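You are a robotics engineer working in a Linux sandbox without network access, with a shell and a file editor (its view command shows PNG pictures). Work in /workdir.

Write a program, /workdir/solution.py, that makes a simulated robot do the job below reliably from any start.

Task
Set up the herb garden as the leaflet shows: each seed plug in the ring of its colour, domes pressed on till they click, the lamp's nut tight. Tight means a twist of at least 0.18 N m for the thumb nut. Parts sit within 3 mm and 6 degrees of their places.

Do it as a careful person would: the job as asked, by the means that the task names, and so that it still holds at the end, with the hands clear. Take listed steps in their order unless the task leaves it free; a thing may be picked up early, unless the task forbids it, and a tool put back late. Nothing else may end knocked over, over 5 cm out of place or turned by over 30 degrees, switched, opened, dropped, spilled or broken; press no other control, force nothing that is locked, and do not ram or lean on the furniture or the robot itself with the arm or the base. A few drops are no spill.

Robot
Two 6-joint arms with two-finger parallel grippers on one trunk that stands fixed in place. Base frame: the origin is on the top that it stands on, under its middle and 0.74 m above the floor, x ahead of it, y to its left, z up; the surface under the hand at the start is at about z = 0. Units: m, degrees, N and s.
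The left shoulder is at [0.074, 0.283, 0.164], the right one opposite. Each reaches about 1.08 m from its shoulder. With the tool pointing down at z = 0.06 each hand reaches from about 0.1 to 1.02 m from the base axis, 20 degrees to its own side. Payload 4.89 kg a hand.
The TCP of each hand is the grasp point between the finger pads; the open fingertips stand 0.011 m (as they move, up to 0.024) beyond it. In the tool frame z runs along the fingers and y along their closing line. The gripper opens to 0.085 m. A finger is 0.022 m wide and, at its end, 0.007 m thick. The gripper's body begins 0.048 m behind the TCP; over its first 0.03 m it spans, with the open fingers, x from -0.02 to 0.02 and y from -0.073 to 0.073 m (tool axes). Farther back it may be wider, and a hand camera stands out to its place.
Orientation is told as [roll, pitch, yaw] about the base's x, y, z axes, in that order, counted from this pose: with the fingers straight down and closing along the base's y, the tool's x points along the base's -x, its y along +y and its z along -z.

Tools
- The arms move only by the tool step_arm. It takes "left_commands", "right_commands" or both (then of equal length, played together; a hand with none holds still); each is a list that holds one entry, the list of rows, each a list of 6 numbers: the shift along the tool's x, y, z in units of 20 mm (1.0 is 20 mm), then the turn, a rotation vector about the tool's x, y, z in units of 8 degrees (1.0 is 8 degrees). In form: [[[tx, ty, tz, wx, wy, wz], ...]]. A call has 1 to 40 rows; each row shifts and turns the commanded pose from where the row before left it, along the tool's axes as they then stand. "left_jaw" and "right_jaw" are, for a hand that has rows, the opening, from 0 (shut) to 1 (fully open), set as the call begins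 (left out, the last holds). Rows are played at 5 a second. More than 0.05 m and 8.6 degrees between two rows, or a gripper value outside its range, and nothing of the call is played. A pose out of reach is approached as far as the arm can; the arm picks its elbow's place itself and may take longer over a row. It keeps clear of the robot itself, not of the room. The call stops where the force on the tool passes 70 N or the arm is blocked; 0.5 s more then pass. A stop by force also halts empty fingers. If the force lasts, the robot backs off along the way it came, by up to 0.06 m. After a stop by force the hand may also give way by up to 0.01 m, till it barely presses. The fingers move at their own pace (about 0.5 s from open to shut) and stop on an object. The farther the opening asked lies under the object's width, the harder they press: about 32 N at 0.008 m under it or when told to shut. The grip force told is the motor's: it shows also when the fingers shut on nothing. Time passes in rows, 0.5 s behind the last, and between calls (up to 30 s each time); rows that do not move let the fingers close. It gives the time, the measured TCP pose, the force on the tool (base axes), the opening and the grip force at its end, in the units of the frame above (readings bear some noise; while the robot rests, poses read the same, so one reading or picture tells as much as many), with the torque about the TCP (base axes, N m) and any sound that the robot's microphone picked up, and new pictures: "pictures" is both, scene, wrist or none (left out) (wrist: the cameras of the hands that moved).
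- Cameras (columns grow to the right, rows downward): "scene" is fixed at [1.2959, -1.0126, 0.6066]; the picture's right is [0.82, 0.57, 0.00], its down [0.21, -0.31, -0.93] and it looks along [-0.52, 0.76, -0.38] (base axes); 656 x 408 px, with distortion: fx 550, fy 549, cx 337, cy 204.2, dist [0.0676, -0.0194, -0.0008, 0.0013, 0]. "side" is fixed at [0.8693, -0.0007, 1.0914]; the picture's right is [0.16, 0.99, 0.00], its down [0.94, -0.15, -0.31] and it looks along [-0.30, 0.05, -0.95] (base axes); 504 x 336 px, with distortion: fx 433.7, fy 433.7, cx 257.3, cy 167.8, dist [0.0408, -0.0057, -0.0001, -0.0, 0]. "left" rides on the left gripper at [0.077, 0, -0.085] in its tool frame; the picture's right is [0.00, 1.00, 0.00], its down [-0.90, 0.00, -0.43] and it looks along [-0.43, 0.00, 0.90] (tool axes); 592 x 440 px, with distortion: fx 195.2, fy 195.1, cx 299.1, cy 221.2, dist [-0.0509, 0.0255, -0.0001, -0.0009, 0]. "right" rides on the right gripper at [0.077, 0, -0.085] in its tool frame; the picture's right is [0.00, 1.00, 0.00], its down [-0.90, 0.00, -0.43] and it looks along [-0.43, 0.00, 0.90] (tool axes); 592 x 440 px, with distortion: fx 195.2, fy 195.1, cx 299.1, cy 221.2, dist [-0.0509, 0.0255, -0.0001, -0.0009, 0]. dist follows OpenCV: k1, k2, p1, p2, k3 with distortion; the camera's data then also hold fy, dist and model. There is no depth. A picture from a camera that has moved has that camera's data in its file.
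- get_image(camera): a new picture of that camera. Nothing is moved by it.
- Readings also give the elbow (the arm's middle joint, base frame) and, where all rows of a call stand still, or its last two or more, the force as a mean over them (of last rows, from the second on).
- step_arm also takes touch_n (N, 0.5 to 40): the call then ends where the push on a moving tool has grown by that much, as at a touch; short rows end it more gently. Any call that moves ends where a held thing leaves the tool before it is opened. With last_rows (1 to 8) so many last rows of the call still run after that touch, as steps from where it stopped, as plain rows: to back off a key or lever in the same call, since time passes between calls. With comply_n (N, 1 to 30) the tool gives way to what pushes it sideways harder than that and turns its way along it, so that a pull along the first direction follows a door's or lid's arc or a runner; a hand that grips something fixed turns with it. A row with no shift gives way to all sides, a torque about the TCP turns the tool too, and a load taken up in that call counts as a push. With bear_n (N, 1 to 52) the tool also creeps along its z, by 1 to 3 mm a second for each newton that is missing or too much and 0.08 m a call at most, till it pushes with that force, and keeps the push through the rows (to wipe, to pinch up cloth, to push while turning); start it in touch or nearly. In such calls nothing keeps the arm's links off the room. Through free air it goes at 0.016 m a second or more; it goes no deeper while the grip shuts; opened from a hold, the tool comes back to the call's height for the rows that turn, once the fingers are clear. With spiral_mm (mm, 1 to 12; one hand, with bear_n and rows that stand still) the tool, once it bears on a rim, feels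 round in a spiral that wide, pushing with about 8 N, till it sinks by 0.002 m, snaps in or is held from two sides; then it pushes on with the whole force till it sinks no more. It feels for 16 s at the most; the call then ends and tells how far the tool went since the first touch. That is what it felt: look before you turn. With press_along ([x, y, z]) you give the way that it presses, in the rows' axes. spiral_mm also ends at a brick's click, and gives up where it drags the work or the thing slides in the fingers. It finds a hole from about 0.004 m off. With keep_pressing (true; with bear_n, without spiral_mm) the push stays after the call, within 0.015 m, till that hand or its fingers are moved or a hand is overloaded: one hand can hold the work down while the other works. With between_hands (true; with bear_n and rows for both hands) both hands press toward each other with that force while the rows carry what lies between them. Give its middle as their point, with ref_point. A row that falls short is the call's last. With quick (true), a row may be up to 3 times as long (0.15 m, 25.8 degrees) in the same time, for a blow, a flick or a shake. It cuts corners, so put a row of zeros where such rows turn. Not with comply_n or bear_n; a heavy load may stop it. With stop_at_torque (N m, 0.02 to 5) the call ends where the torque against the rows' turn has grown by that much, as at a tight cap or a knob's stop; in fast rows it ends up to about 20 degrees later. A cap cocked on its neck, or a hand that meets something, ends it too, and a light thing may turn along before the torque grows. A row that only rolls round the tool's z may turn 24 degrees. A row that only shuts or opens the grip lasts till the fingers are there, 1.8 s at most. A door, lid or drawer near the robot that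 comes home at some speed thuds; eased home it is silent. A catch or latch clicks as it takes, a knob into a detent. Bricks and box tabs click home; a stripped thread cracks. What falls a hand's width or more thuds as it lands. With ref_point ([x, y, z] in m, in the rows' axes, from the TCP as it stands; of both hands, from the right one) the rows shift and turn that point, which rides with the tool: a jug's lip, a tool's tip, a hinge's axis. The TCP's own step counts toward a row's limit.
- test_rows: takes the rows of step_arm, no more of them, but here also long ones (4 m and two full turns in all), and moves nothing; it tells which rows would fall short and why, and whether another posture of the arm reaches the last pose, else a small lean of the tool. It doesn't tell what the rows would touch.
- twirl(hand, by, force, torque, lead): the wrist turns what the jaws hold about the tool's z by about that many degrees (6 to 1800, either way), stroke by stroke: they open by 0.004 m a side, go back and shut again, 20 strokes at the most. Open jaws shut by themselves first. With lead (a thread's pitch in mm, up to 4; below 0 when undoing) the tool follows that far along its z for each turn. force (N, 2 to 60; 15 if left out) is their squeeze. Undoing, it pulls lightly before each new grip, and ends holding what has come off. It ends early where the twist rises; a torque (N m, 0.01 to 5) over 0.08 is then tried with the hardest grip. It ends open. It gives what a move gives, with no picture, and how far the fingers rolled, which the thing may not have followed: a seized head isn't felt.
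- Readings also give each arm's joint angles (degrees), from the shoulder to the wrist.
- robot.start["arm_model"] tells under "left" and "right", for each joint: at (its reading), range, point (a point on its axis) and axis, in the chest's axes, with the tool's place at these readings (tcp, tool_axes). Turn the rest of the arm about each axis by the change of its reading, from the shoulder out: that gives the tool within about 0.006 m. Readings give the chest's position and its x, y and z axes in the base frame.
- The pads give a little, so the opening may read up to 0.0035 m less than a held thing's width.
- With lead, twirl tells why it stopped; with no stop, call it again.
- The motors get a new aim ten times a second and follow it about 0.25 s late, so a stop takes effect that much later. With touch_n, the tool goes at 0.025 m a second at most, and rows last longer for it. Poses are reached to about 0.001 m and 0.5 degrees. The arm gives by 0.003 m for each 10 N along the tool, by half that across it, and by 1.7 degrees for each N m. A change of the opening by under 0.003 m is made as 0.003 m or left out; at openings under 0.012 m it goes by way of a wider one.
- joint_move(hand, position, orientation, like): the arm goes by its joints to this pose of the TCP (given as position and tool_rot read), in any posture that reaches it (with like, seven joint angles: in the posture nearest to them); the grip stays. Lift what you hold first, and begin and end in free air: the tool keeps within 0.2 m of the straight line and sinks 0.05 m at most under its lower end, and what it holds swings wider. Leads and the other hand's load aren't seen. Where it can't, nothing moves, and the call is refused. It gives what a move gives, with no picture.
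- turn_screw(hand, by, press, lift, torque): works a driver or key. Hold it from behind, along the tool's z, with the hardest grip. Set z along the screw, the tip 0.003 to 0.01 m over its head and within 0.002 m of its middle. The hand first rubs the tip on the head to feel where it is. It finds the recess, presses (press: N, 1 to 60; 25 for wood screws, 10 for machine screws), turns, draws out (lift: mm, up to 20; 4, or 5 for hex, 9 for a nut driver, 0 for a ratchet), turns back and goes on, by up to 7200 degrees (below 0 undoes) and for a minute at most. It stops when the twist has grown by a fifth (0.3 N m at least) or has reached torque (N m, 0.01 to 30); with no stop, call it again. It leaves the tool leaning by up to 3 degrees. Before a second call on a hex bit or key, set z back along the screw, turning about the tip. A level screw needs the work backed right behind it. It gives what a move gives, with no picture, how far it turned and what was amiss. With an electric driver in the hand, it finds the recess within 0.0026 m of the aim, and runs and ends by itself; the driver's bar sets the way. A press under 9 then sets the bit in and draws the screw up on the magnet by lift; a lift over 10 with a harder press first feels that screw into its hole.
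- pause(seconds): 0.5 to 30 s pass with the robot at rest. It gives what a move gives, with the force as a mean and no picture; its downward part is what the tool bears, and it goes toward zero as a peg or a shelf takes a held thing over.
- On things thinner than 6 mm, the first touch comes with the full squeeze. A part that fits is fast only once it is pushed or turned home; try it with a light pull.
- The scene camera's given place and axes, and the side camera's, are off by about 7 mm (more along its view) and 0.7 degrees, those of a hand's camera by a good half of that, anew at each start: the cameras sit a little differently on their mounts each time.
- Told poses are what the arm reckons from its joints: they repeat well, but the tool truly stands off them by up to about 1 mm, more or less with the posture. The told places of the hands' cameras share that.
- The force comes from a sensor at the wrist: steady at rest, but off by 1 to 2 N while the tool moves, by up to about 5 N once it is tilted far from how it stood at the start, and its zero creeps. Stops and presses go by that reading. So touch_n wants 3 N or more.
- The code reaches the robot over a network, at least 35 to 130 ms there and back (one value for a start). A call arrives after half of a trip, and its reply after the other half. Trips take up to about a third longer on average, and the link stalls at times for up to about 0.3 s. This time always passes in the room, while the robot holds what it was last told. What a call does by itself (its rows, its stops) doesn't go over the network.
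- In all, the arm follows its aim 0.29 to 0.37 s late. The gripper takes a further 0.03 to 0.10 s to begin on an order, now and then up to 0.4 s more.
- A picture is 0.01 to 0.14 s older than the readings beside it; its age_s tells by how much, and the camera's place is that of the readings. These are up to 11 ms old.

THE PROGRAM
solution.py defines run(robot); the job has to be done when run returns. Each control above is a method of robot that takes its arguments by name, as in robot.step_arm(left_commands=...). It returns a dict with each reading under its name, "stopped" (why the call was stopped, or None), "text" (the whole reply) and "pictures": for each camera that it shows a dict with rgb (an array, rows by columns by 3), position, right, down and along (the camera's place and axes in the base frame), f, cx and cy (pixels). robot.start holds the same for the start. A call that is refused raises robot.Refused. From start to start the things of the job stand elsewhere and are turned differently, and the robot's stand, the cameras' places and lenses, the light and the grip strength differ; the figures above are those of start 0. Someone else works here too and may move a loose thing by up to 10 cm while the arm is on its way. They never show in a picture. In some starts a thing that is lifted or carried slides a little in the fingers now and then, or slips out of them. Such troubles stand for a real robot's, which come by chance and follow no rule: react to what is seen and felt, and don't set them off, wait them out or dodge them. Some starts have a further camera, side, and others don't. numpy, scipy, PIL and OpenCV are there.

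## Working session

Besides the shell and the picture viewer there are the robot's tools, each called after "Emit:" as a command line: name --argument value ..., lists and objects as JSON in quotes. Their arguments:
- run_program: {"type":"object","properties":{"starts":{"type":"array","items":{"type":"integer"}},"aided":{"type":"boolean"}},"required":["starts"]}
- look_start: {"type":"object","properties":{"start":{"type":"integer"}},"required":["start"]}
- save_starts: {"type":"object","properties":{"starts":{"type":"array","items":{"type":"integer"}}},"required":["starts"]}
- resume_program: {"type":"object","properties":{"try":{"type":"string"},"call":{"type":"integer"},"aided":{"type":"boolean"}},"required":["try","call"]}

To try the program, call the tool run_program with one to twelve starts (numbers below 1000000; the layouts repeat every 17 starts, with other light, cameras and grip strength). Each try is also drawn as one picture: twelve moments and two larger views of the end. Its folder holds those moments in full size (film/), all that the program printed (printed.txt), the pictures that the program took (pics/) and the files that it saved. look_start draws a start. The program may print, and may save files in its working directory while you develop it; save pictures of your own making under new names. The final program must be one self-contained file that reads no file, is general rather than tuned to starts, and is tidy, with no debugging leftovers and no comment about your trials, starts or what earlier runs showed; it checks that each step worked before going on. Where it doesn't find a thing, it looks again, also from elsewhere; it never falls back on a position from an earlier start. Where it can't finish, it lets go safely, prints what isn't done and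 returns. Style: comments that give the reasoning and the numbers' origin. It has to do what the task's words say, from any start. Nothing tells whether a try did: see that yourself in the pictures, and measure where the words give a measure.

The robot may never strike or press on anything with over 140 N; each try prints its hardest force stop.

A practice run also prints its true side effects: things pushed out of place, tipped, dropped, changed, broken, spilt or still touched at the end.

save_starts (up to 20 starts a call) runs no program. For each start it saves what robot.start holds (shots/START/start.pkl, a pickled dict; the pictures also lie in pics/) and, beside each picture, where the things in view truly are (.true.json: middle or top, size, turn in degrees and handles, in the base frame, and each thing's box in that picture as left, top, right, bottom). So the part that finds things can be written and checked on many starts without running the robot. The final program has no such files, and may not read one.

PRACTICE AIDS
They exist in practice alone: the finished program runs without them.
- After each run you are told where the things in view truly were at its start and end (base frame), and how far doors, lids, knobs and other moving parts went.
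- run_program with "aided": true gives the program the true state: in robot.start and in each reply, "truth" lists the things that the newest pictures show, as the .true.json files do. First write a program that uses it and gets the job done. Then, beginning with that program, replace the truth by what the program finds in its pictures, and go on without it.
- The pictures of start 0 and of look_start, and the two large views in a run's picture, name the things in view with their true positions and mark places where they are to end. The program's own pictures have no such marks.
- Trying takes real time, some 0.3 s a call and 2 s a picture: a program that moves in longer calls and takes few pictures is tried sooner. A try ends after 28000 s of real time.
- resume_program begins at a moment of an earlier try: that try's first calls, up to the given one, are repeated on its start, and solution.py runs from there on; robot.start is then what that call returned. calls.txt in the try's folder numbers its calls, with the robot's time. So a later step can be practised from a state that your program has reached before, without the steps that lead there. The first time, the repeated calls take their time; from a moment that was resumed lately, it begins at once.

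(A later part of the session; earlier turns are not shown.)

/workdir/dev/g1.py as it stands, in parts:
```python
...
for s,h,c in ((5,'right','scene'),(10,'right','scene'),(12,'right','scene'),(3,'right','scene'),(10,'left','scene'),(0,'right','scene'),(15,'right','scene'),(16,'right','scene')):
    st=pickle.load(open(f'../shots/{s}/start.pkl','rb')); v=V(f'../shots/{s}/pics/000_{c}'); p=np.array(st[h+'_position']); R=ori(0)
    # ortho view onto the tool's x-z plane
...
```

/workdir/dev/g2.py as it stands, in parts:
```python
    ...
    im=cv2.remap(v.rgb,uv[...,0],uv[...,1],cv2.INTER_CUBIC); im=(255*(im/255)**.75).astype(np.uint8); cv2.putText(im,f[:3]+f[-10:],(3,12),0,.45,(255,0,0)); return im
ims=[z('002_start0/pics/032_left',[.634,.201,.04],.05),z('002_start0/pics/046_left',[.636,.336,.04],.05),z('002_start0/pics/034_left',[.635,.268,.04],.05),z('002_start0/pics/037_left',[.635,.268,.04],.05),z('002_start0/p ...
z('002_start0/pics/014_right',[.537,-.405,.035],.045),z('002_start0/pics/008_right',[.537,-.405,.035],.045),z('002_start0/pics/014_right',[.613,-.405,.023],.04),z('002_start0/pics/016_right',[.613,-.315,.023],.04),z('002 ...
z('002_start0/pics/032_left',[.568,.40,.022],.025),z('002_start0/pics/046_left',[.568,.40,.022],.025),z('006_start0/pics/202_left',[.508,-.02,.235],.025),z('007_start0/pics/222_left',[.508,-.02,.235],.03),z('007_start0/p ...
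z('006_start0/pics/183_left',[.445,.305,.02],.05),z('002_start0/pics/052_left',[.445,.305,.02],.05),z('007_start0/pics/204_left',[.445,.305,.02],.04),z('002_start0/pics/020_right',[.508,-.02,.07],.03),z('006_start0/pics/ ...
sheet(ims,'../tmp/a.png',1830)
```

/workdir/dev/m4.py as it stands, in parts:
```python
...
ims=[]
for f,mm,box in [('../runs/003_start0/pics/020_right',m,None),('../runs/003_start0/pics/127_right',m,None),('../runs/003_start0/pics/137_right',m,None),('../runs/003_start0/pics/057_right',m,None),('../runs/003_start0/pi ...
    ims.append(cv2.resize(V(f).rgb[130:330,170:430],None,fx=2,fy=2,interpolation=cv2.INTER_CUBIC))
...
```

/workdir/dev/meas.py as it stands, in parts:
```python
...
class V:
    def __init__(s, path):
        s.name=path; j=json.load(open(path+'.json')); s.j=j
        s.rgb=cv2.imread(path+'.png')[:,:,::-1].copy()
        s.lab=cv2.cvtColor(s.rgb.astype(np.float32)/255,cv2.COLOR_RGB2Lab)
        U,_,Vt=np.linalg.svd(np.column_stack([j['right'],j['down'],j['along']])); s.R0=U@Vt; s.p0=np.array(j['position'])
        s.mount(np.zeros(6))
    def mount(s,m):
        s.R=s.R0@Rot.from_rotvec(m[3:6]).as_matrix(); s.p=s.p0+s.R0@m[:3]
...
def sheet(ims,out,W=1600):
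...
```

View /workdir/tmp/a.png

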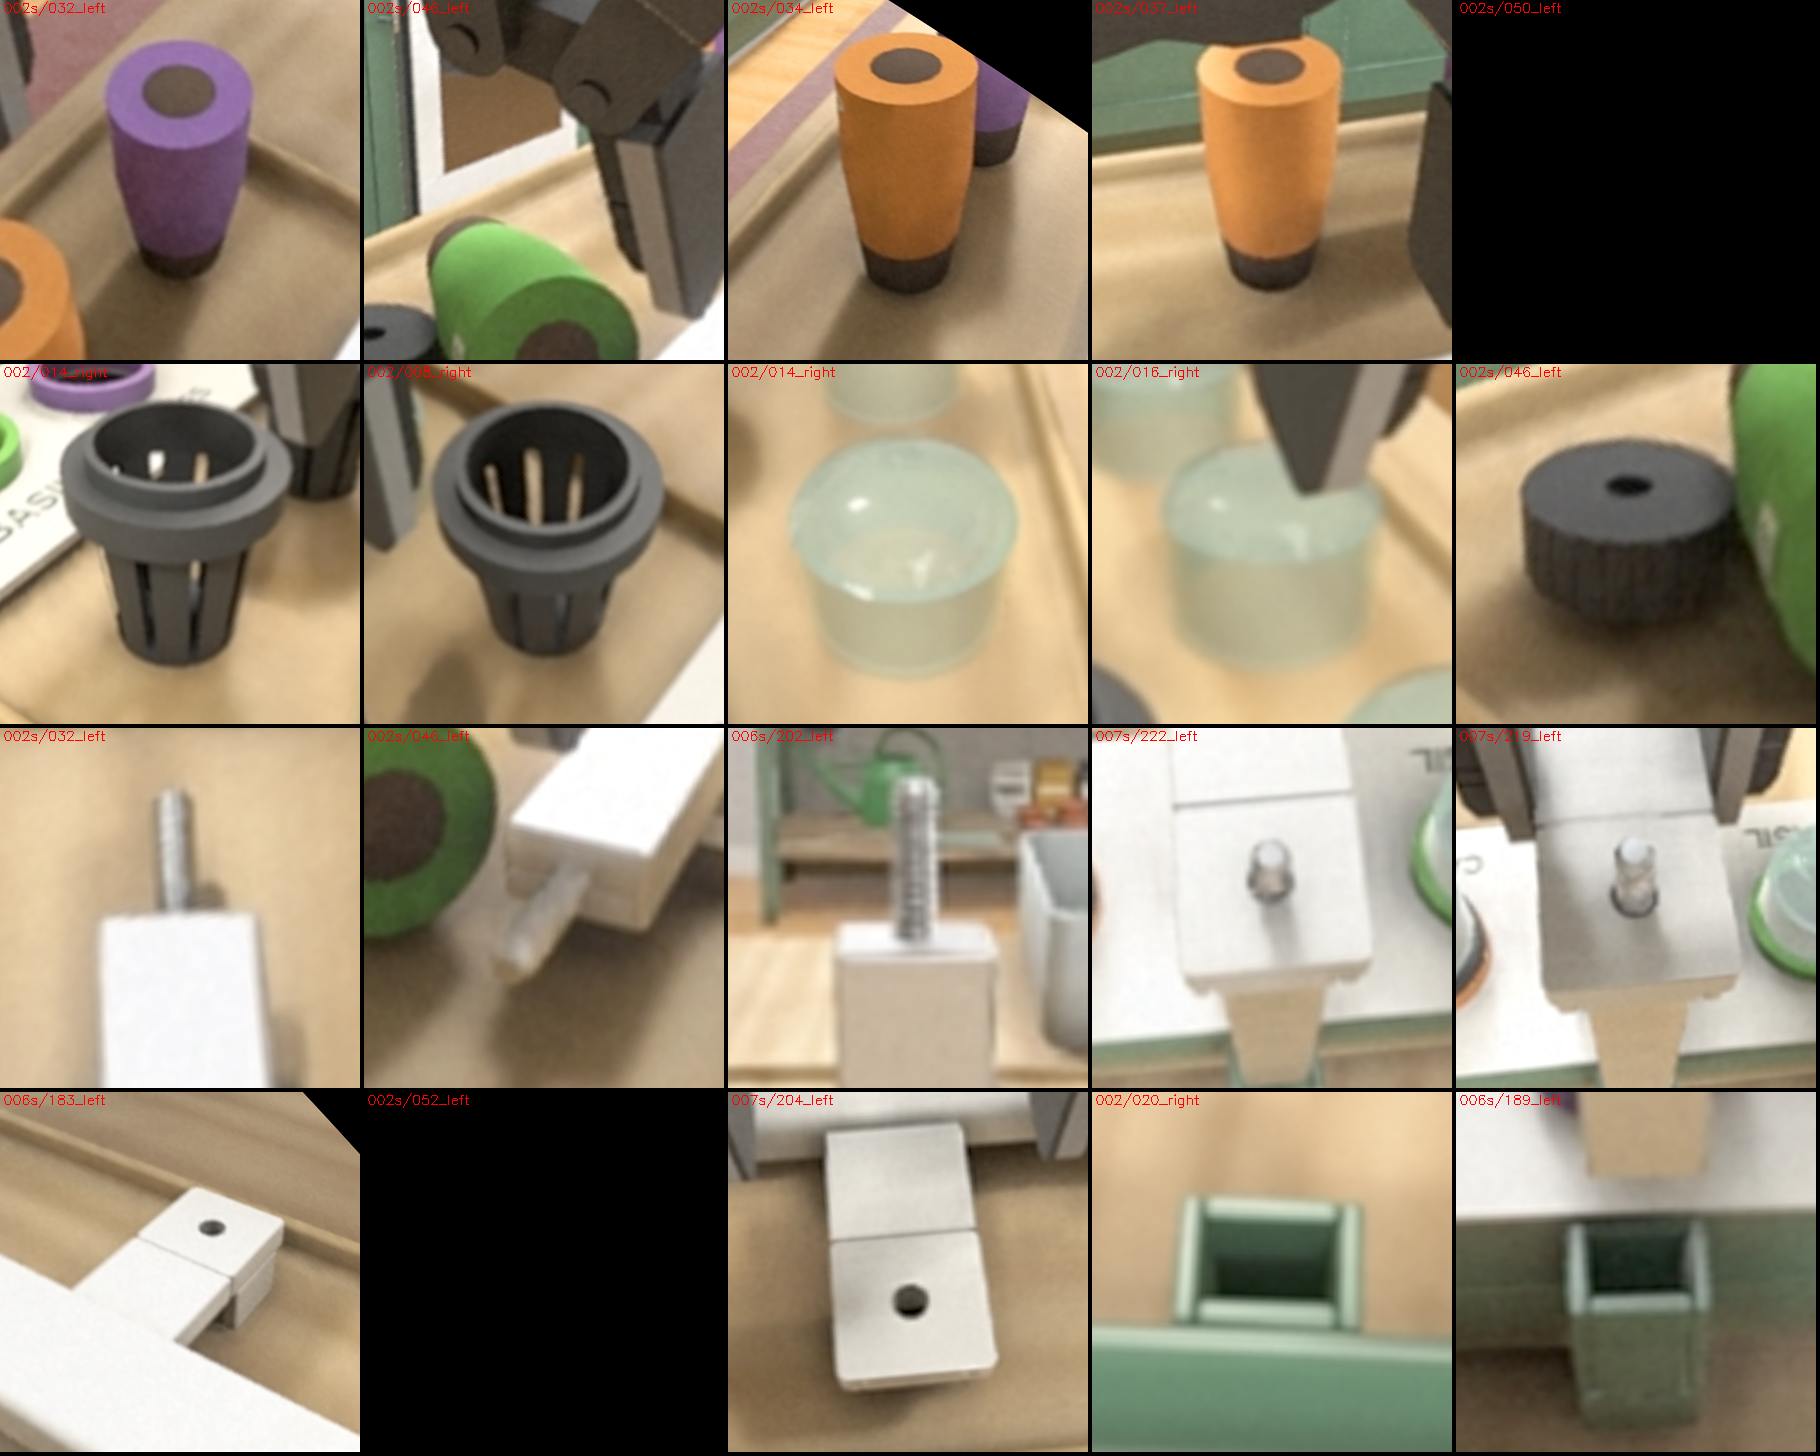

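View /workdir/tmp/b.png

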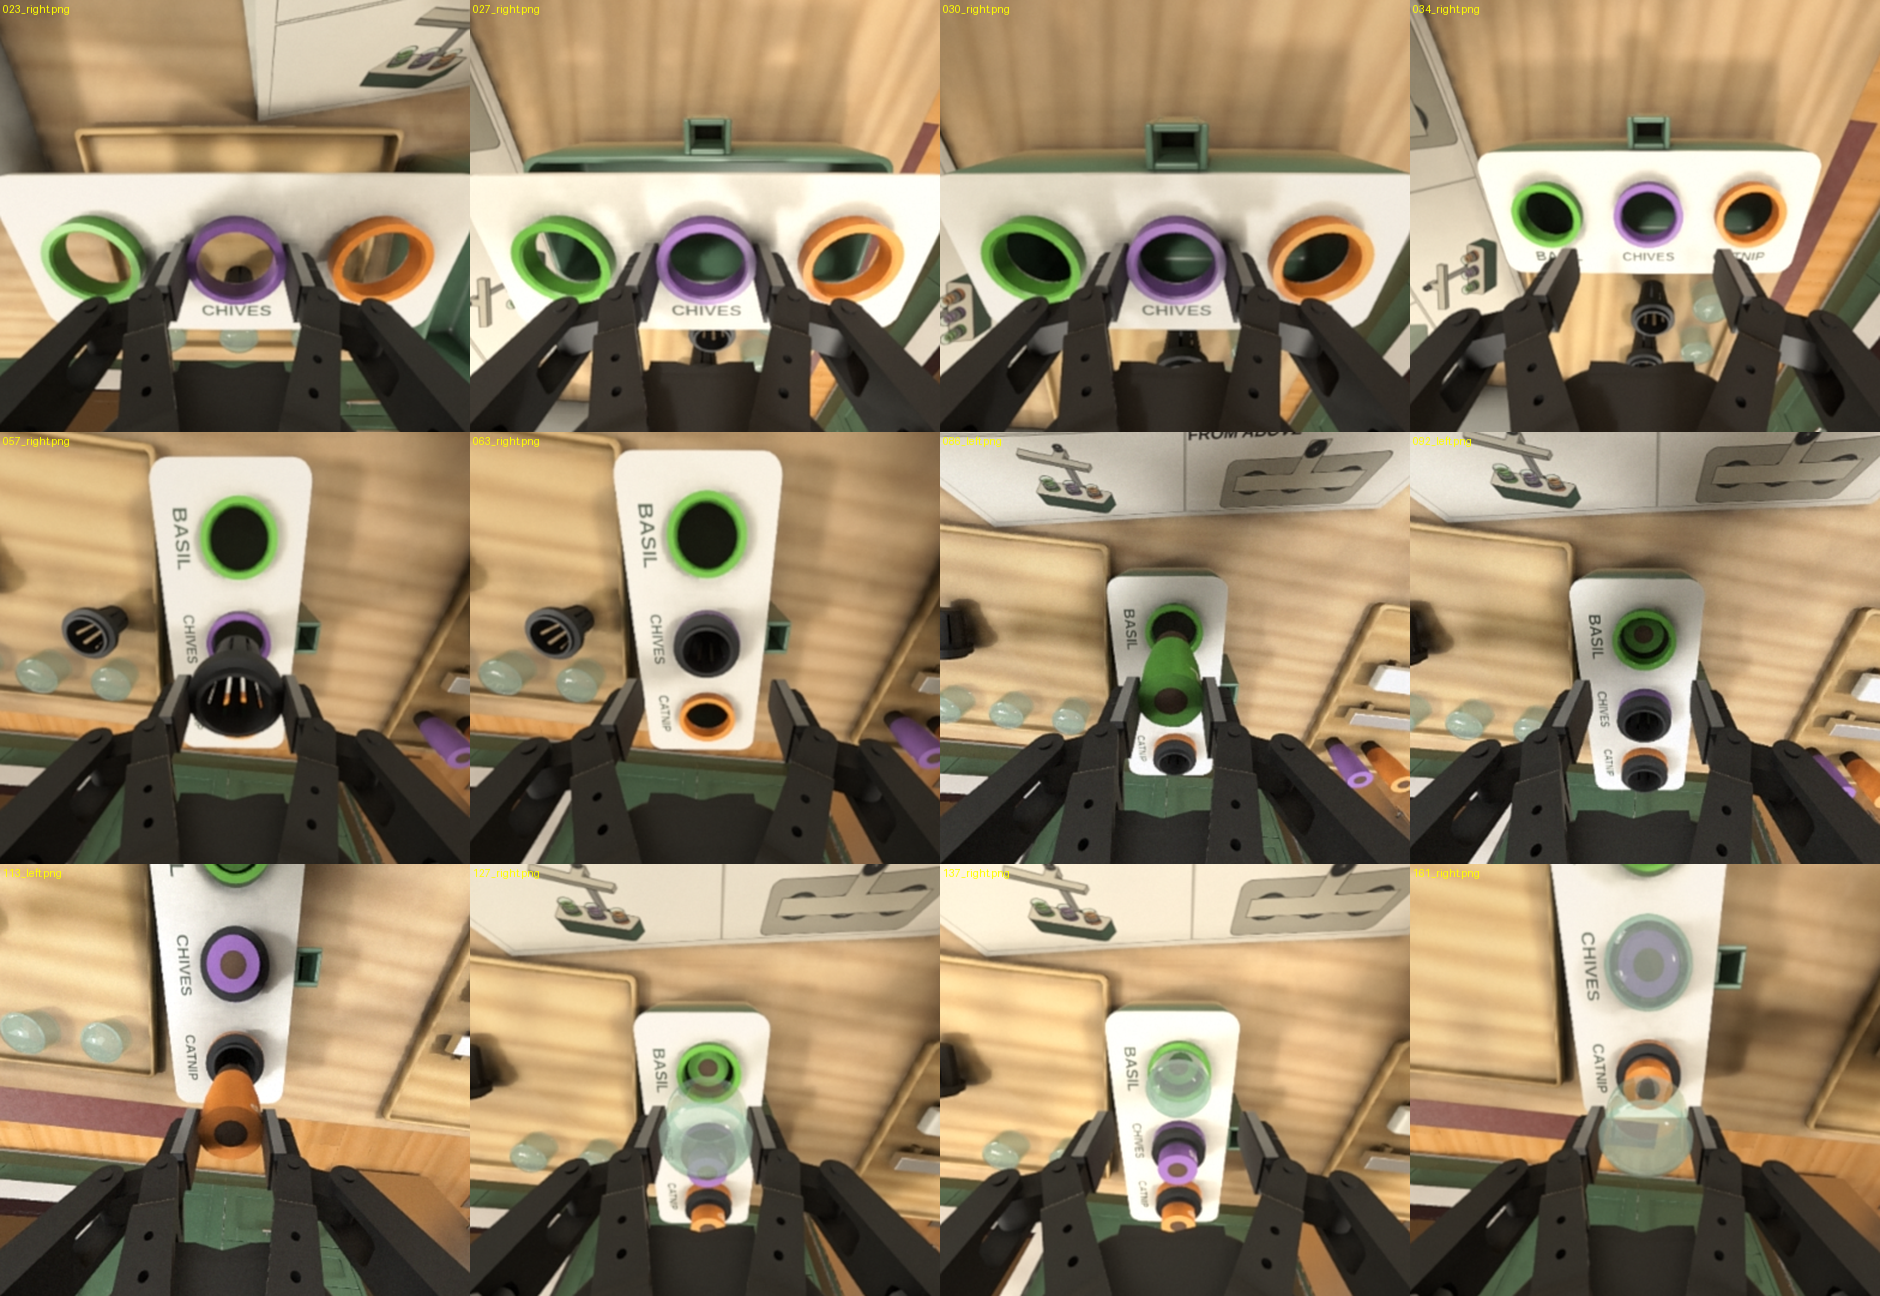

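```bash
mkdir -p /workdir/src && cd /workdir/src && cat > 1_shapes.py <<'EOF'
"""Set up the herb garden as its leaflet shows.

The leaflet's order is: deck on the tank, baskets in the rings, plugs in the
baskets, domes on the baskets, post in its socket, lamp on the post, thumb nut.

Every part is a small model made of convex pieces. The hand cameras find a part
by its colour and measure it by fitting the model's outline to the edges in the
picture. The fits of the kit leave about half a millimetre, much less than the
cameras are off on their mounts, so each camera is first calibrated on the tank.

Lengths are in metres and angles in degrees, but for the kit's own measures,
which are in millimetres. A pose is a 4 x 4 matrix in the robot's base frame.
"""

import itertools
from dataclasses import dataclass, field, replace

import cv2
import numpy as np
from scipy.spatial import ConvexHull
from scipy.spatial.transform import Rotation

MM = 0.001
X, Y, Z = np.eye(3)


# ---------------------------------------------------------------- geometry

def unit(vectors):
    return vectors / (np.linalg.norm(vectors, axis=-1, keepdims=True) + 1e-12)


def frame(place=(0, 0, 0), axes=np.eye(3)):
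    pose = np.eye(4)
    pose[:3, :3], pose[:3, 3] = axes, place
    return pose


def turn(axis, degrees):
    return frame(axes=Rotation.from_rotvec(axis * degrees, degrees=True).as_matrix())


def shifted(pose, shift):
    return frame(shift) @ pose


def carry(pose, points):
    """Points given in a frame, as they lie in the frame that the pose is told in."""
    return points @ pose[:3, :3].T + pose[:3, 3]


def relative(base, pose):
    return np.linalg.solve(base, pose)


def twist(amounts, pivot, axes=np.eye(3)):
    """The motion by three shifts along the axes and three turns (rad) about them at the pivot."""
    spin = Rotation.from_rotvec(axes @ amounts[3:]).as_matrix()
    return frame(pivot + axes @ amounts[:3] - spin @ pivot, spin)


def angle(a, b):
    return np.degrees(np.arccos(np.clip(unit(a) @ unit(b), -1, 1)))


def heading(pose):
    return np.degrees(np.arctan2(pose[1, 0], pose[0, 0]))


# ------------------------------------------------------------------ models

def lathe(*profile, x=0.0, y=0.0):
    """Corners of a round body, from (radius, height) pairs in millimetres."""
    around = np.linspace(0, 2 * np.pi, 32, endpoint=False)
    # A polygon of 32 sides lies 0.3 % inside its circle on average.
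    ring = 1.003 * np.c_[np.cos(around), np.sin(around), 0 * around]
    return MM * np.vstack([r * ring + (x, y, z) for r, z in profile])


def block(xs, ys, zs, corner=0.0):
    """Corners of a box given in millimetres, its upright edges rounded by `corner`."""
    rim = [(x - np.sign(np.cos(a)) * corner + corner * np.cos(a),
            y - np.sign(np.sin(a)) * corner + corner * np.sin(a))
           for a in np.radians(np.arange(9, 360, 18))
           for x, y in [(xs[int(np.cos(a) > 0)], ys[int(np.sin(a) > 0)])]]
    return MM * np.unique([(x, y, z) for x, y in rim for z in zs], axis=0)


class Solid:
    """A convex body. Its outline shows where `colour` ends (None: any edge may be it)."""

    facing = None
    side = 1

    def __init__(self, points, colour=None, drawn=True):
        self.points, self.colour, self.drawn = points, colour, drawn
        self.planes = np.unique(ConvexHull(points).equations.round(6), axis=0)
        self.middle = (points.min(0) + points.max(0)) / 2
        self.radius = np.linalg.norm(points - self.middle, axis=1).max()


class Face:
    """A flat convex patch on a part. With side -1 it is a hole in `colour`."""

    planes = None
    drawn = True

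    def __init__(self, points, colour=None, facing=Z, side=1):
        self.points, self.colour, self.facing, self.side = points, colour, facing, side


def white_box(xs, ys, zs):
    """White plastic shows its colour only on the face that is up, so each face stands alone."""
    points = block(xs, ys, zs)
    faces = [Face(points[np.isclose(points @ way, (points @ way).max())], "white", way)
             for way in (X, Y, Z, -X, -Y, -Z)]
    return [Solid(points, "white", drawn=False), *faces]


@dataclass(eq=False)
class Kind:
    """What a part looks like, how it can lie and how it is handled (millimetres, degrees)."""

    name: str
    colour: str
    pieces: list
    rests: tuple = ((X, 0),)        # the turns from upright in which it can lie
    spins: tuple = (0,)             # turns about its z that leave it the same
    grip: tuple = (0, 0, 0)         # the middle of the band that the pads take
    closings: tuple = ()            # (way, width) in which the pads may close on it
    reach: float = 0.0              # how far the fingertips go beyond the grip
    leans: tuple = (0,)             # of the tool against its z; above 0 the camera is uppermost
    entry: float = 0.0              # height over its seat at which it can first touch
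    play: float = 0.0               # it is home if it stops no higher than this over its seat
    points: np.ndarray = field(init=False)

    def __post_init__(self):
        self.points = np.vstack([p.points for p in self.pieces if p.planes is not None])
        self.middle = (self.points.min(0) + self.points.max(0)) / 2
        self.radius = np.linalg.norm(self.points - self.middle, axis=1).max()
        self.round = self.spins is ANY_SPIN


ANY_SPIN = tuple(range(0, 360, 15))
RING_PITCH, RING_Y = 80, 6
RINGS = {"green": -RING_PITCH, "purple": 0, "orange": RING_PITCH}
SOCKET_Y = 66.3


def all_round(width):
    return tuple((turn(Z, spin)[:3, 0], width) for spin in ANY_SPIN)


# All measures are the kit's own. A part's origin is at its foot; x runs along
# the row of rings, and y points to the back, where the post's socket is.
TANK = Kind("tank", "tank", [
    Solid(block((-130, 130), (-55, 55), (0, 75), 12), "tank"),
    Solid(block((-15, 15), (55, 77.5), (0, 74)), "tank"),
    Face(block((-11.8, 11.8), (SOCKET_Y - 7.8, SOCKET_Y + 7.8), (74,))),
])

# The pads can take the deck only by its middle ring: the plate is wider than the jaws open.
DECK = Kind("deck", "white", [
    Solid(block((-125, 125), (-50, 50), (0, 7), 8), drawn=False),
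    Solid(block((-130, 130), (-55, 55), (7, 11), 12), "white", drawn=False),
    Face(block((-130, 130), (-55, 55), (11,), 12), "white"),
    *[piece for colour, x in RINGS.items() for piece in (
        Solid(lathe((27.2, 11), (27.2, 21), x=x, y=RING_Y), colour),
        Face(lathe((21.5, 21), x=x, y=RING_Y), colour, side=-1))],
], grip=(0, RING_Y, 17), closings=all_round(54.4), reach=5.2, leans=(0, 12, 22), entry=7, play=2.5)

# Its fingertips meet the ring 5 mm before its flange does; the cone guides it the rest of the way.
BASKET = Kind("basket", "dark", [
    Solid(lathe((15, 0), (20.5, 45)), "dark"),
    Solid(lathe((26, 45), (26, 54)), "dark"),
    Solid(lathe((20.5, 54), (20.5, 59)), "dark"),
], rests=((X, 0), (X, 77), (X, 180)), spins=ANY_SPIN, grip=(0, 0, 49.5), closings=all_round(52),
    reach=9.5, leans=(0, 15, 28, 40, -35), entry=45, play=8)

PLUGS = {colour: Kind(f"{colour} plug", colour, [
    Solid(lathe((11.5, 0), (13, 11)), "dark"),
    Solid(lathe((13.5, 11), (17.6, 46), (17.6, 70)), colour),
    Face(lathe((9, 70)), colour, side=-1),
], rests=((X, 0), (X, 83), (X, 180)), spins=ANY_SPIN, grip=(0, 0, 63), closings=all_round(35.2),
    reach=7, leans=(0, 15, 28, -40), entry=55, play=4) for colour in RINGS}

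DOME = Kind("dome", "clear", [
    Solid(lathe((24, 0), (24, 29), (17, 33.5), (8, 35.6)), "clear"),
], rests=((X, 0), (X, 90), (X, 180)), spins=ANY_SPIN, grip=(0, 0, 20), closings=all_round(48),
    reach=8.5, leans=(0, 15, 28, 40, -45), entry=20, play=3)

# It lies flat and has to stand. Taken aslant, the tool leans 60 degrees to pick
# it and 30 to set it, and the post's upper end passes between palm and camera.
POST = Kind("post", "white", [
    *white_box((-11, 11), (-7, 7), (0, 205)),
    Solid(lathe((3, 205), (3, 227))),
], rests=((X, 90), (Y, 90)), spins=(0, 180), grip=(0, 0, 141),
    closings=((X, 22), (-X, 22), (Y, 14), (-Y, 14)), reach=13, leans=(-30, -42), entry=50, play=4)

# Its origin is under the hole for the post's stud.
LAMP = Kind("lamp", "white", [
    *white_box((-110, 110), (-77.6, -43.2), (12, 28)),
    *white_box((-15.4, 15.4), (-43.2, 15.3), (16, 25)),
    Solid(block((-15.4, 15.4), (-11.4, 11.4), (0, 16)), drawn=False),
    Face(lathe((3.7, 25)), "white", side=-1),
], grip=(0, -28.6, 20.5), closings=((X, 30.8), (-X, 30.8)), reach=11, leans=(0, 15),
    entry=38, play=3)

# Started on the stud it stands 6 mm over its seat, which is six turns of the thread.
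NUT = Kind("nut", "dark", [
    Solid(lathe((8, 0), (8, 4)), drawn=False),
    Solid(lathe((14.4, 4), (14.4, 16)), "dark"),
], rests=((X, 0), (X, 90)), spins=ANY_SPIN, grip=(0, 0, 10), closings=all_round(28.8),
    reach=6, leans=(0, -45), entry=14, play=9)

# An A3 sheet on a stand, leaning back by 27 degrees; its origin is under its lower edge.
SHEET = MM * np.array([(-210, 0, 2), (210, 0, 2), (210, 135, 265), (-210, 135, 265)])
LEAFLET = Kind("leaflet", "paper", [
    Solid(np.vstack([SHEET, SHEET + (0, 0.004, -0.002)]), "paper", drawn=False),
    Face(SHEET, "paper", unit(np.array([0, -2.0, 1.0]))),
])


@dataclass(eq=False)
class Thing:
    kind: Kind
    pose: np.ndarray

    @property
    def middle(self):
        return carry(self.pose, self.kind.middle)

    @property
    def points(self):
        return carry(self.pose, self.kind.points)

    @property
    def tilt(self):
        return angle(self.pose[:3, 2], Z)

    def solids(self):
        return [(p, self.pose) for p in self.kind.pieces if p.planes is not None]


def fingertip(opening):
    """How far the tips stand beyond the TCP: they swing on 57.5 mm links, from 11 mm when open."""
    return np.sqrt(0.0575 ** 2 - (opening / 2 - 0.0055) ** 2) - 0.033


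def gripper(opening):
    """The hand at this opening, in the tool's frame: pads, knuckles, palm, body and camera."""
    gap, tip = opening / MM / 2, fingertip(opening) / MM
    pieces = [Solid(block((-22, 22), (-38, 38), (-100, -54))),
              Solid(lathe((40, -100), (40, -200))),
              Solid(block((-56, -25), (-22, 22), (-120, -84))),
              Solid(block((64, 106), (-16, 16), (-120, -80)))]
    pad = [(11, gap, tip), (11, gap + 7, tip), (11, gap, tip - 38), (11, gap + 11, tip - 38)]
    knuckle = [(19.5, gap + 2, tip - 44), (19.5, gap + 14, tip - 38), (19.5, gap + 31, tip - 52),
               (19.5, 70, -92), (19.5, 5, -88)]
    for outline, side in itertools.product((pad, knuckle), (1, -1)):
        pieces.append(Solid(MM * np.array([(s * x, side * y, z) for x, y, z in outline
                                           for s in (1, -1)])))
    return Kind("hand", None, pieces)
EOF
cat > 2_vision.py <<'EOF'


# ------------------------------------------------------------------ vision

def ramp(values, start, end):
    return np.clip((values - start) / (end - start), 0, 1)


def colour_maps(rgb):
    """How much each pixel looks like each of the kit's colours, from 0 to 1.

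    The table's wood fills much of every picture, so it serves as the white
    balance and the light meter. After that white plastic is neutral, and hue is
    told by u = log(green / red) and v = log(blue / green): wood (-0.16, -0.27),
    tank (0.25, -0.2), green (0.4, -0.75), purple (-0.3, 0.45), dome on wood (0.03, -0.13).
    """
    pixels = cv2.GaussianBlur(rgb.astype(np.float32), (0, 0), 0.7) + 4
    r, g, b = pixels[::3, ::3].reshape(-1, 3).T
    wood = (abs(np.log(g / r) + 0.17) < 0.12) & (abs(np.log(b / g) + 0.28) < 0.11) & (g > 70)
    usual = np.array([1.17, 1.0, 0.76])
    level = np.median(np.c_[r, g, b][wood], axis=0) if wood.mean() > 0.02 else 170 * usual
    r, g, b = cv2.split(pixels * (usual / level).astype(np.float32))
    u, v = np.log(g / r), np.log(b / g)
    green = ramp(u - v, 0.5, 0.85) * ramp(u, 0.0, 0.15)
    tank = ramp(u, 0.04, 0.15) * (1 - ramp(u - v, 0.7, 1.0))
    top, low = np.maximum(np.maximum(r, g), b), np.minimum(np.minimum(r, g), b)
    plain = ramp(u - v, 0.35, 0.2) * ramp(v - u, 0.3, 0.15) * ramp(g, 0.5, 0.8)
    return {
        "green": green,
        "tank": tank,
        "purple": ramp(v - u, 0.1, 0.45),
        "orange": ramp(r - b + 0.35 * (1 - g).clip(0), 0.55, 0.72) * ramp(u, -0.15, -0.25),
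        "white": ramp(v, -0.17, -0.06) * plain,
        "paper": ramp(v, -0.24, -0.16) * ramp(u, -0.14, -0.08) * plain,
        "dark": ramp(top + 1.5 * (top - low), 0.95, 0.7) * (1 - tank * ramp(g, 0.15, 0.3)),
        "clear": ramp(u, -0.12, -0.02) * ramp(u, 0.25, 0.15) * ramp(g, 0.4, 0.7),
    }


def sample(image, pixels):
    pixels = pixels.astype(np.float32)
    return cv2.remap(image, pixels[..., 0], pixels[..., 1], cv2.INTER_LINEAR)


class Camera:
    """Holds how a hand camera truly sits against where it is told to be."""

    def __init__(self):
        self.mount = np.eye(4)


class View:
    """One picture of a hand camera, with the hand as it stood in it."""

    def __init__(self, picture, camera, tool, opening):
        axes = Rotation.from_matrix(np.c_[picture["right"], picture["down"], picture["along"]])
        self.told = frame(picture["position"], axes.as_matrix())
        self.picture, self.camera, self.f = picture, camera, picture["f"]
        self.hand = Thing(gripper(opening), tool)
        self.size = np.array(picture["rgb"].shape[1::-1])
        self.lab = cv2.cvtColor(picture["rgb"].astype(np.float32) / 255, cv2.COLOR_RGB2Lab)
        self.maps = colour_maps(picture["rgb"])

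    @property
    def pose(self):
        return self.told @ self.camera.mount

    @property
    def eye(self):
        return self.pose[:3, 3]

    def project(self, points):
        """Pixels of these points by OpenCV's lens model; far off for points out of sight."""
        picture, local = self.picture, (points - self.eye) @ self.pose[:3, :3]
        x, y = (local[..., i] / np.maximum(local[..., 2], 1e-4) for i in (0, 1))
        k1, k2, p1, p2, k3 = picture.get("dist", np.zeros(5))
        r2 = np.minimum(x * x + y * y, 4.5)     # the model holds only as far as the corners
        radial = 1 + r2 * (k1 + r2 * (k2 + r2 * k3))
        tilt = 2 * (p1 * y + p2 * x).clip(-0.05, 0.05)
        return np.stack([self.f * (x * (radial + tilt) + p2 * r2) + picture["cx"],
                         picture.get("fy", self.f) * (y * (radial + tilt) + p1 * r2) + picture["cy"]],
                        axis=-1).clip(-1e4, 1e4)

    def shows(self, points, border=5):
        pixels = self.project(points)
        return ((pixels > border) & (pixels < self.size - border)).all(-1)

    def first_hit(self, points, solids, margin=0.0):
        """Along the rays through these points: the distance to the nearest solid and its colour."""
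        eye = self.eye
        rays = unit(points - eye)
        nearest, colours = np.full(len(rays), np.inf), np.full(len(rays), None)
        for solid, pose in solids:
            middle = carry(pose, solid.middle) - eye
            near = np.flatnonzero(middle @ middle - (rays @ middle).clip(0) ** 2
                                  < (solid.radius + 2 * margin) ** 2)
            normals = solid.planes[:, :3] @ pose[:3, :3].T
            outside = normals @ (eye - pose[:3, 3]) + solid.planes[:, 3] - margin
            if not len(near) or outside.max() < 0:      # the camera's own housing hides nothing
                continue
            slope = rays[near] @ normals.T
            cross = -outside / np.where(abs(slope) < 1e-9, 1e-9, slope)
            enter = np.where(slope < -1e-9, cross, 0).max(1)
            leave = np.where(slope < -1e-9, np.inf, cross).min(1)
            hit = (enter < leave) & (enter < nearest[near])
            nearest[near[hit]], colours[near[hit]] = enter[hit], solid.colour
        return nearest, colours


def silhouette(points, eye, step):
    """Points `step` radians apart round a convex body's outline, and the way out at each."""
    along = unit(points.mean(0) - eye)
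    across = unit(np.cross(along, np.eye(3)[np.argmin(abs(along))]))
    depth = (points - eye) @ along
    if depth.min() < 0.005:
        return np.empty((0, 3)), np.empty((0, 3))
    flat = (points - eye) @ np.c_[across, np.cross(along, across)] / depth[:, None]
    order = cv2.convexHull(flat.astype(np.float32) * 1000, returnPoints=False).ravel()
    corners = points[np.r_[order, order[0]]]
    way = np.r_[0, np.cumsum(np.linalg.norm(np.diff(unit(corners - eye), axis=0), axis=1))]
    count = max(12, int(way[-1] / step))
    at = np.interp((np.arange(count) + 0.5) * way[-1] / count, way, np.arange(len(way)))
    side = np.minimum(at.astype(int), len(order) - 1)
    edges = corners[side + 1] - corners[side]
    outline = corners[side] + (at - side)[:, None] * edges
    out = unit(np.cross(edges, outline - eye))
    return outline, out * np.sign(((outline - points.mean(0)) * out).sum(1))[:, None]


def contours(things, view, step):
    """For each piece that shows: it, its outline, the way out of its colour, and that colour."""
    eye = view.eye
    for thing in things:
        for piece in thing.kind.pieces:
            if not piece.drawn:
                continue
            points, colour = carry(thing.pose, piece.points), piece.colour
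            if piece.facing is not None:
                facing = thing.pose[:3, :3] @ piece.facing
                if facing @ unit(eye - points.mean(0)) < 0.12:
                    continue
                if colour == "white" and facing[2] < 0.6:   # a side takes the table's tint
                    colour = None
            outline, out = silhouette(points, eye, step)
            if len(outline):
                yield (piece, thing.pose), outline, out * piece.side, colour


def clear_contours(things, view, others):
    """The parts of the outlines that nothing hides and that stand against another colour."""
    solids = [s for thing in (*things, *others) if thing.kind is not DOME for s in thing.solids()]
    hand = view.hand.solids()
    for (piece, pose), points, out, colour in contours(things, view, 2.5 / view.f):
        distance = np.linalg.norm(points - view.eye, axis=1)
        aside = out * (2 * distance / view.f)[:, None]
        rest = [(s, at) for s, at in solids if not (s is piece and at is pose)]
        inner, _ = view.first_hit(points - aside, rest)
        outer, behind = view.first_hit(points + aside, rest)
        fingers, _ = view.first_hit(points, hand, margin=1.5 * MM)
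        # Rays two pixels aside meet the part's own faces a little nearer than the edge is.
        keep = np.minimum(inner, outer) > 0.975 * distance
        keep &= (fingers > distance) & view.shows(points)
        if colour is not None and piece.side > 0:
            keep &= behind != colour
        if keep.any():
            yield points[keep], out[keep], colour


def find_edges(view, points, out, colour, reach):
    """How many pixels farther out the edge lies at each point, and whether there is one."""
    size = (np.linalg.norm(points - view.eye, axis=1) / view.f)[:, None]
    start = view.project(points)
    across = view.project(points + size * out) - start
    along = view.project(points + size * np.cross(out, unit(points - view.eye))) - start
    steps = np.arange(-reach - 2, reach + 2.01, 1 / 3)
    lines = start[:, None] + steps[:, None] * across[:, None]
    profile = sum(sample(view.lab, lines + k * along[:, None]) for k in (-1, 0, 1)) / 3
    # Colour steps are taken over 4/3 pixel, the colour on either side 2 pixels off.
    change = np.linalg.norm(profile[:, 8:-4] - profile[:, 4:-8], axis=2)
    steps = steps[6:-6]
    fitting = np.ones_like(change)
    if colour is not None:
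        like = sample(view.maps[colour], lines)
        fitting = (like[:, :-12] - 0.75 * like[:, 12:]).clip(0)
    peaks = np.zeros(change.shape, bool)
    peaks[:, 1:-1] = (change[:, 1:-1] >= change[:, :-2]) & (change[:, 1:-1] > change[:, 2:])
    worth = peaks * np.sqrt(change) * fitting * np.exp(-0.5 * (steps / reach) ** 2)
    best = worth.argmax(1)[:, None]
    peak = np.take_along_axis(change, best, 1)
    weight = (change - 0.6 * peak).clip(0) * (abs(steps - steps[best]) < 1.4)
    # Grain makes steps of up to about 3 units of Lab.
    found = (worth.max(1) > 0) & (peak[:, 0] > 3) & (np.take_along_axis(fitting, best, 1)[:, 0] > 0.15)
    return (weight * steps).sum(1) / (weight.sum(1) + 1e-9), found


def motion_rows(points, pull, pivot, axes):
    """Pixels that each edge point moves for each of the six amounts of twist()."""
    return np.c_[pull @ axes, np.cross(points - pivot, pull) @ axes]


def observe(things, view, others, reach):
    """Edge points, their pixels per metre outward, offsets, and which were found or have colour."""
    rows = [(np.empty((0, 3)), np.empty((0, 3)), np.empty(0), np.empty(0, bool), np.empty(0, bool))]
    for points, out, colour in clear_contours(things, view, others):
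        pull = out * (view.f / np.linalg.norm(points - view.eye, axis=1))[:, None]
        rows.append((points, pull, *find_edges(view, points, out, colour, reach),
                     np.full(len(points), colour is not None)))
    return [np.concatenate(column) for column in zip(*rows)]


def agreement(things, view, others):
    """The share of the outline that the picture bears out to a pixel; 0 if little of it shows."""
    _, _, offsets, found, coloured = observe(things, view, others, 2)
    counted = coloured if coloured.sum() > 0.3 * len(coloured) else np.ones_like(coloured)
    return (found & (abs(offsets) < 1))[counted].sum() / max(counted.sum(), 15)


def spread(shift, lift, tilt, spin):
    """How far a pose may be off: sideways and up in millimetres, tilt and spin in degrees."""
    return np.r_[MM * np.array([shift, shift, lift]), np.radians([tilt, tilt, spin])] + 1e-7


def fit(things, views, others, doubt, axes=np.eye(3), reaches=(6, 4, 2, 2), camera=None):
    """Move the things as one body till their outlines lie on the edges in all the views.

    `doubt` is how far off their pose may be along and about the axes. With
    `camera`, its mount is solved as well; mounts are off by some 5 mm and 0.5
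    degrees. Returns the agreement in the view where it is worst.
    """
    pivot = things[0].middle
    if camera is not None:
        doubt = np.r_[doubt, spread(6, 6, 0.6, 0.6)]
    total = np.zeros(len(doubt))
    for reach in reaches:
        rows, offsets = [], []
        for view in views:
            points, pull, offset, found, _ = observe(things, view, others, reach)
            row = motion_rows(points, pull, pivot, axes)
            if camera is not None:
                row = np.c_[row, -motion_rows(points, pull, view.eye, view.pose[:3, :3])]
            rows.append(row[found] * doubt)
            offsets.append(offset[found])
        rows, offsets, step = np.vstack(rows), np.concatenate(offsets), np.zeros(len(doubt))
        # Neighbouring points err alike, so each counts as good to a pixel only.
        for scale in (reach, reach / 2, reach / 4, reach / 5):
            weighted = rows.T / (1 + ((offsets - rows @ step) / scale) ** 2)
            step = np.linalg.solve(weighted @ rows + np.eye(len(doubt)), weighted @ offsets - total)
        total += step
        motion = twist((step * doubt)[:6], pivot, axes)
        pivot = carry(motion, pivot)
        for thing in things:
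            thing.pose = motion @ thing.pose
        if camera is not None:
            camera.mount = camera.mount @ twist((step * doubt)[6:], np.zeros(3))
    return min(agreement(things, view, others) for view in views)


class Plan:
    """A picture laid flat on a level plane, where a thing that slides keeps its looks."""

    CELL = 2.5 * MM
    HALF = 0.55

    def __init__(self, view, height, others):
        self.view, self.height, self.others, self.maps = view, height, others, {}
        self.corner = view.eye[:2] - self.HALF
        steps = np.arange(0, 2 * self.HALF, self.CELL)
        x, y = np.meshgrid(self.corner[0] + steps, self.corner[1] + steps)
        self.points = np.dstack([x, y, np.full_like(x, height)])
        self.pixels = view.project(self.points)

    def map(self, colour):
        """That colour's map, less the hand and the known things that have the same colour."""
        if colour not in self.maps:
            alike = ("white", "paper", "clear") if colour in ("white", "clear") else (colour,)
            solids = self.view.hand.solids() + [s for thing in self.others for s in thing.solids()
                                                if s[0].colour in alike]
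            coarse = self.points[1::3, 1::3]
            depth, _ = self.view.first_hit(coarse.reshape(-1, 3), solids, margin=4 * MM)
            free = np.isinf(depth).reshape(coarse.shape[:2]).astype(np.float32)
            self.maps[colour] = (sample(self.view.maps[colour], self.pixels)
                                 * cv2.resize(free, self.points.shape[:2]))
        return self.maps[colour]

    def cells(self, points):
        """The cells in which these points show, and how much the plane magnifies them."""
        eye = self.view.eye
        scale = (eye[2] - self.height) / np.maximum(eye[2] - points[:, 2:], 0.02)
        return (eye[:2] + (points[:, :2] - eye[:2]) * scale - self.corner) / self.CELL, scale

    def blobs(self, kind, count):
        """Places where there is a patch of this kind's colour and about its size."""
        patch, size = self.map(kind.colour), kind.radius / self.CELL
        shrunk = cv2.resize(patch, None, fx=0.5, fy=0.5, interpolation=cv2.INTER_AREA)
        standing_out = (cv2.GaussianBlur(shrunk, (0, 0), size / 5)
                        - 0.8 * cv2.GaussianBlur(shrunk, (0, 0), size / 2))
        places = self.points[::2, ::2]
        standing_out *= within_reach(places)
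        for _ in range(count):
            row, column = np.unravel_index(standing_out.argmax(), standing_out.shape)
            if standing_out[row, column] < 0.06:
                return
            yield places[row, column, :2]
            cv2.circle(standing_out, (int(column), int(row)), int(size / 2) + 1, 0, -1)

    def match(self, guesses, radius):
        """Slide each guess (a list of things) by up to `radius` to where its colours stand out most.

        Returns (contrast, shift) for each.
        """
        band = np.clip(guesses[0][0].kind.radius / 14, 3.5 * MM, 9 * MM)
        steps = np.arange(-radius, radius + 1e-6, max(0.8 * band, radius / 14))
        shifts = np.array([(x, y) for x in steps for y in steps if np.hypot(x, y) < 1.1 * radius])
        soft, results = {}, []
        for things in guesses:
            total, count = np.zeros(len(shifts)), 8
            step = 1.5 * band / np.linalg.norm(things[0].middle - self.view.eye)
            for _, points, out, colour in contours(things, self.view, step):
                if colour is None:
                    continue
                if colour not in soft:
                    soft[colour] = cv2.GaussianBlur(self.map(colour), (0, 0), 0.6 * band / self.CELL)
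                for sign in (1, -1):
                    cells, scale = self.cells(points - sign * band * out)
                    total += sign * sample(soft[colour],
                                           cells + shifts[:, None] * scale / self.CELL).sum(1)
                count += len(points)
            results.append((total.max() / count, np.r_[shifts[total.argmax()], 0]))
        return results


def within_reach(places):
    """The part of the table before the robot that the hands can work on from above."""
    return (places[..., 0] > 0.12) & (places[..., 0] < 0.85) & (abs(places[..., 1]) < 0.8)


def ways_to_lie(kind, place, floor):
    """The kind at this place in each of its rests, in steps of turn that move its ends by 2 cm."""
    step = np.clip(np.degrees(0.02 / kind.radius), 8, 30)
    for axis, tilt in kind.rests:
        spins = [0] if kind.round and tilt % 180 == 0 else np.arange(0, 360, step)
        for spin in spins:
            thing = Thing(kind, turn(Z, spin) @ turn(axis, tilt))
            thing.pose[:3, 3] = *(place - thing.middle[:2]), floor - thing.points[:, 2].min()
            yield thing


def search(kind, view, others, floor, least=0.6):
    """All things of this kind that the view shows lying at about that height, the surest first."""
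    plan = Plan(view, floor + kind.middle[2] / (1 + (kind.middle[2] > 0.05) * 9), others)
    found = []
    for place in plan.blobs(kind, 3 if kind.radius > 0.1 else 8):
        guesses = list(ways_to_lie(kind, place, floor))
        matches = plan.match([[thing] for thing in guesses], max(0.7 * kind.radius, 0.02))
        ranked = sorted(zip(matches, guesses), key=lambda pair: -pair[0][0])
        tried = []
        for (contrast, shift), thing in ranked:
            if contrast < max(0.2, 0.7 * ranked[0][0][0]) or len(tried) == 4:
                break
            # The next step of turn leads to the same fit; other ways round deserve their own.
            axes = (2,) if kind.round else (0, 2)
            if any(all(angle(thing.pose[:3, i], pose[:3, i]) < 40 for i in axes) for pose in tried):
                continue
            tried.append(thing.pose)
            thing.pose = shifted(thing.pose, shift)
            sure = fit([thing], [view], others, spread(20, 3, 1.5, 15), reaches=(8, 6, 4, 2, 2))
            found.append((sure + 0.3 * contrast, sure, thing))
    best = []
    for _, sure, thing in sorted(found, key=lambda entry: -entry[0]):
        apart = all(np.linalg.norm(thing.middle - t.middle) > 0.9 * kind.radius for _, t in best)
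        if sure >= least and apart and within_reach(thing.middle):
            best.append((sure, thing))
    return best
EOF
cd /workdir/dev && cat > t0.py <<'EOF'
import sys, json, time, pickle, numpy as np, cv2, glob, types
src=''.join(open(f).read() for f in sorted(glob.glob('/workdir/src/[0-9]_*.py')))
S=types.ModuleType('S'); sys.modules['S']=S; open('/workdir/tmp/S.py','w').write(src); exec(compile(src,'/workdir/tmp/S.py','exec'),S.__dict__)
from S import *
from meas import sheet
def loadpic(path):
    j=json.load(open(path+'.json')); j['rgb']=cv2.imread(path+'.png')[:,:,::-1].copy()
    for k in('position','right','down','along'): j[k]=np.array(j[k])
    return j
_st=pickle.load(open('/workdir/shots/0/start.pkl','rb'))
def _told(p): return frame(p['position'],Rotation.from_matrix(np.c_[p['right'],p['down'],p['along']]).as_matrix())
_M={h:relative(frame(_st[h+'_position'],np.diag([-1.,1,-1])),_told(_st['pictures'][h])) for h in('left','right')}
def cam(m):
    c=Camera(); c.mount=twist(np.r_[np.array(m[:3])*1e-3,np.radians(m[3:])],np.zeros(3)); return c
CAM0={'left':cam([4.4,2.1,-3.5,.05,0,-.24]),'right':cam([3.3,2.1,-7.7,-.09,-.6,-.24])}
def view0(path,w=0.085,camera=None):
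    p=loadpic('/workdir/runs/'+path); h='left' if 'left' in path else 'right'
    v=View(p,camera or CAM0[h],_told(p)@np.linalg.inv(_M[h]),w); v.name=path; return v
def overlay(v,things,others=(),scale=2,crop=True,hand=False,text=''):
    P,pull,off,found,col=observe(things,v,others,2); u=v.project(P) if len(P) else np.empty((0,2)); H,W=v.lab.shape[:2]
    x0,y0,x1,y1=0,0,W,H
    if crop and len(u): x0,y0=np.maximum(u.min(0)-14,0).astype(int); x1,y1=np.minimum(u.max(0)+14,[W,H]).astype(int)
    im=cv2.resize(v.picture['rgb'][y0:y1,x0:x1],None,fx=scale,fy=scale,interpolation=cv2.INTER_CUBIC)
    if hand:
        gx,gy=np.meshgrid(np.arange(x0,x1,4.),np.arange(y0,y1,4.)); pj=v.picture
        K=np.array([[pj['f'],0,pj['cx']],[0,pj['fy'],pj['cy']],[0,0,1]]); x=cv2.undistortPoints(np.c_[gx.ravel(),gy.ravel()].reshape(-1,1,2),K,np.array(pj['dist'],float)).reshape(-1,2)
        d,_=v.first_hit(carry(v.pose,np.c_[x,np.ones(len(x))]),v.hand.solids(),1.5e-3)
        for a,b in zip(gx.ravel()[np.isfinite(d)],gy.ravel()[np.isfinite(d)]): im[int((b-y0)*scale),int((a-x0)*scale)]=(0,255,255)
    for a,o,f,c in zip(u,off,found,col):
        k=((0,0,255) if c else (0,200,255)) if f and abs(o)<1 else (255,0,0)
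        cv2.circle(im,(int(round((a[0]-x0+.5)*scale-.5)),int(round((a[1]-y0+.5)*scale-.5))),1,k,-1)
    if text: cv2.putText(im,text,(2,11),0,.4,(255,255,0))
    return im
def desc(t): return '%s (%.1f %.1f %.1f) yaw %.1f tilt %.1f'%(t.kind.name,*(t.pose[:3,3]*1000),heading(t.pose),t.tilt)
def mdesc(c): return np.round(np.r_[c.mount[:3,3]*1000,Rotation.from_matrix(c.mount[:3,:3]).as_rotvec(degrees=True)],2)
EOF
cat > t1.py <<'EOF'
from t0 import *
ims=[]
for f,w in (('002_start0/pics/008_right',.085),('003_start0/pics/057_right',.052),('007_start0/pics/229_left',.0288),('006_start0/pics/189_left',.022)):
    v=view0(f,w); ims.append(overlay(v,[Thing(TANK,frame((.5157,-.0858,0))@turn(Z,6.75))],scale=1.5,crop=False,hand=True))
sheet(ims,'../tmp/a.png',1800)
ims=[]
for f in ('002_start0/pics/008_right','002_start0/pics/032_left','003_start0/pics/161_right','002_start0/pics/020_right'):
    v=view0(f); ims+=[cv2.resize(v.picture['rgb'][:300],None,fx=.64,fy=.64)]
    for k,m in v.maps.items():
        i=cv2.resize(np.dstack([(m[:300]*255).astype(np.uint8)]*3),None,fx=.64,fy=.64); cv2.putText(i,k,(3,12),0,.5,(255,0,0)); ims.append(i)
    ims.append(ims[-1]*0)
sheet(ims,'../tmp/b.png',1930)
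EOF
python3 t1.py
```

```text
(no output)
```

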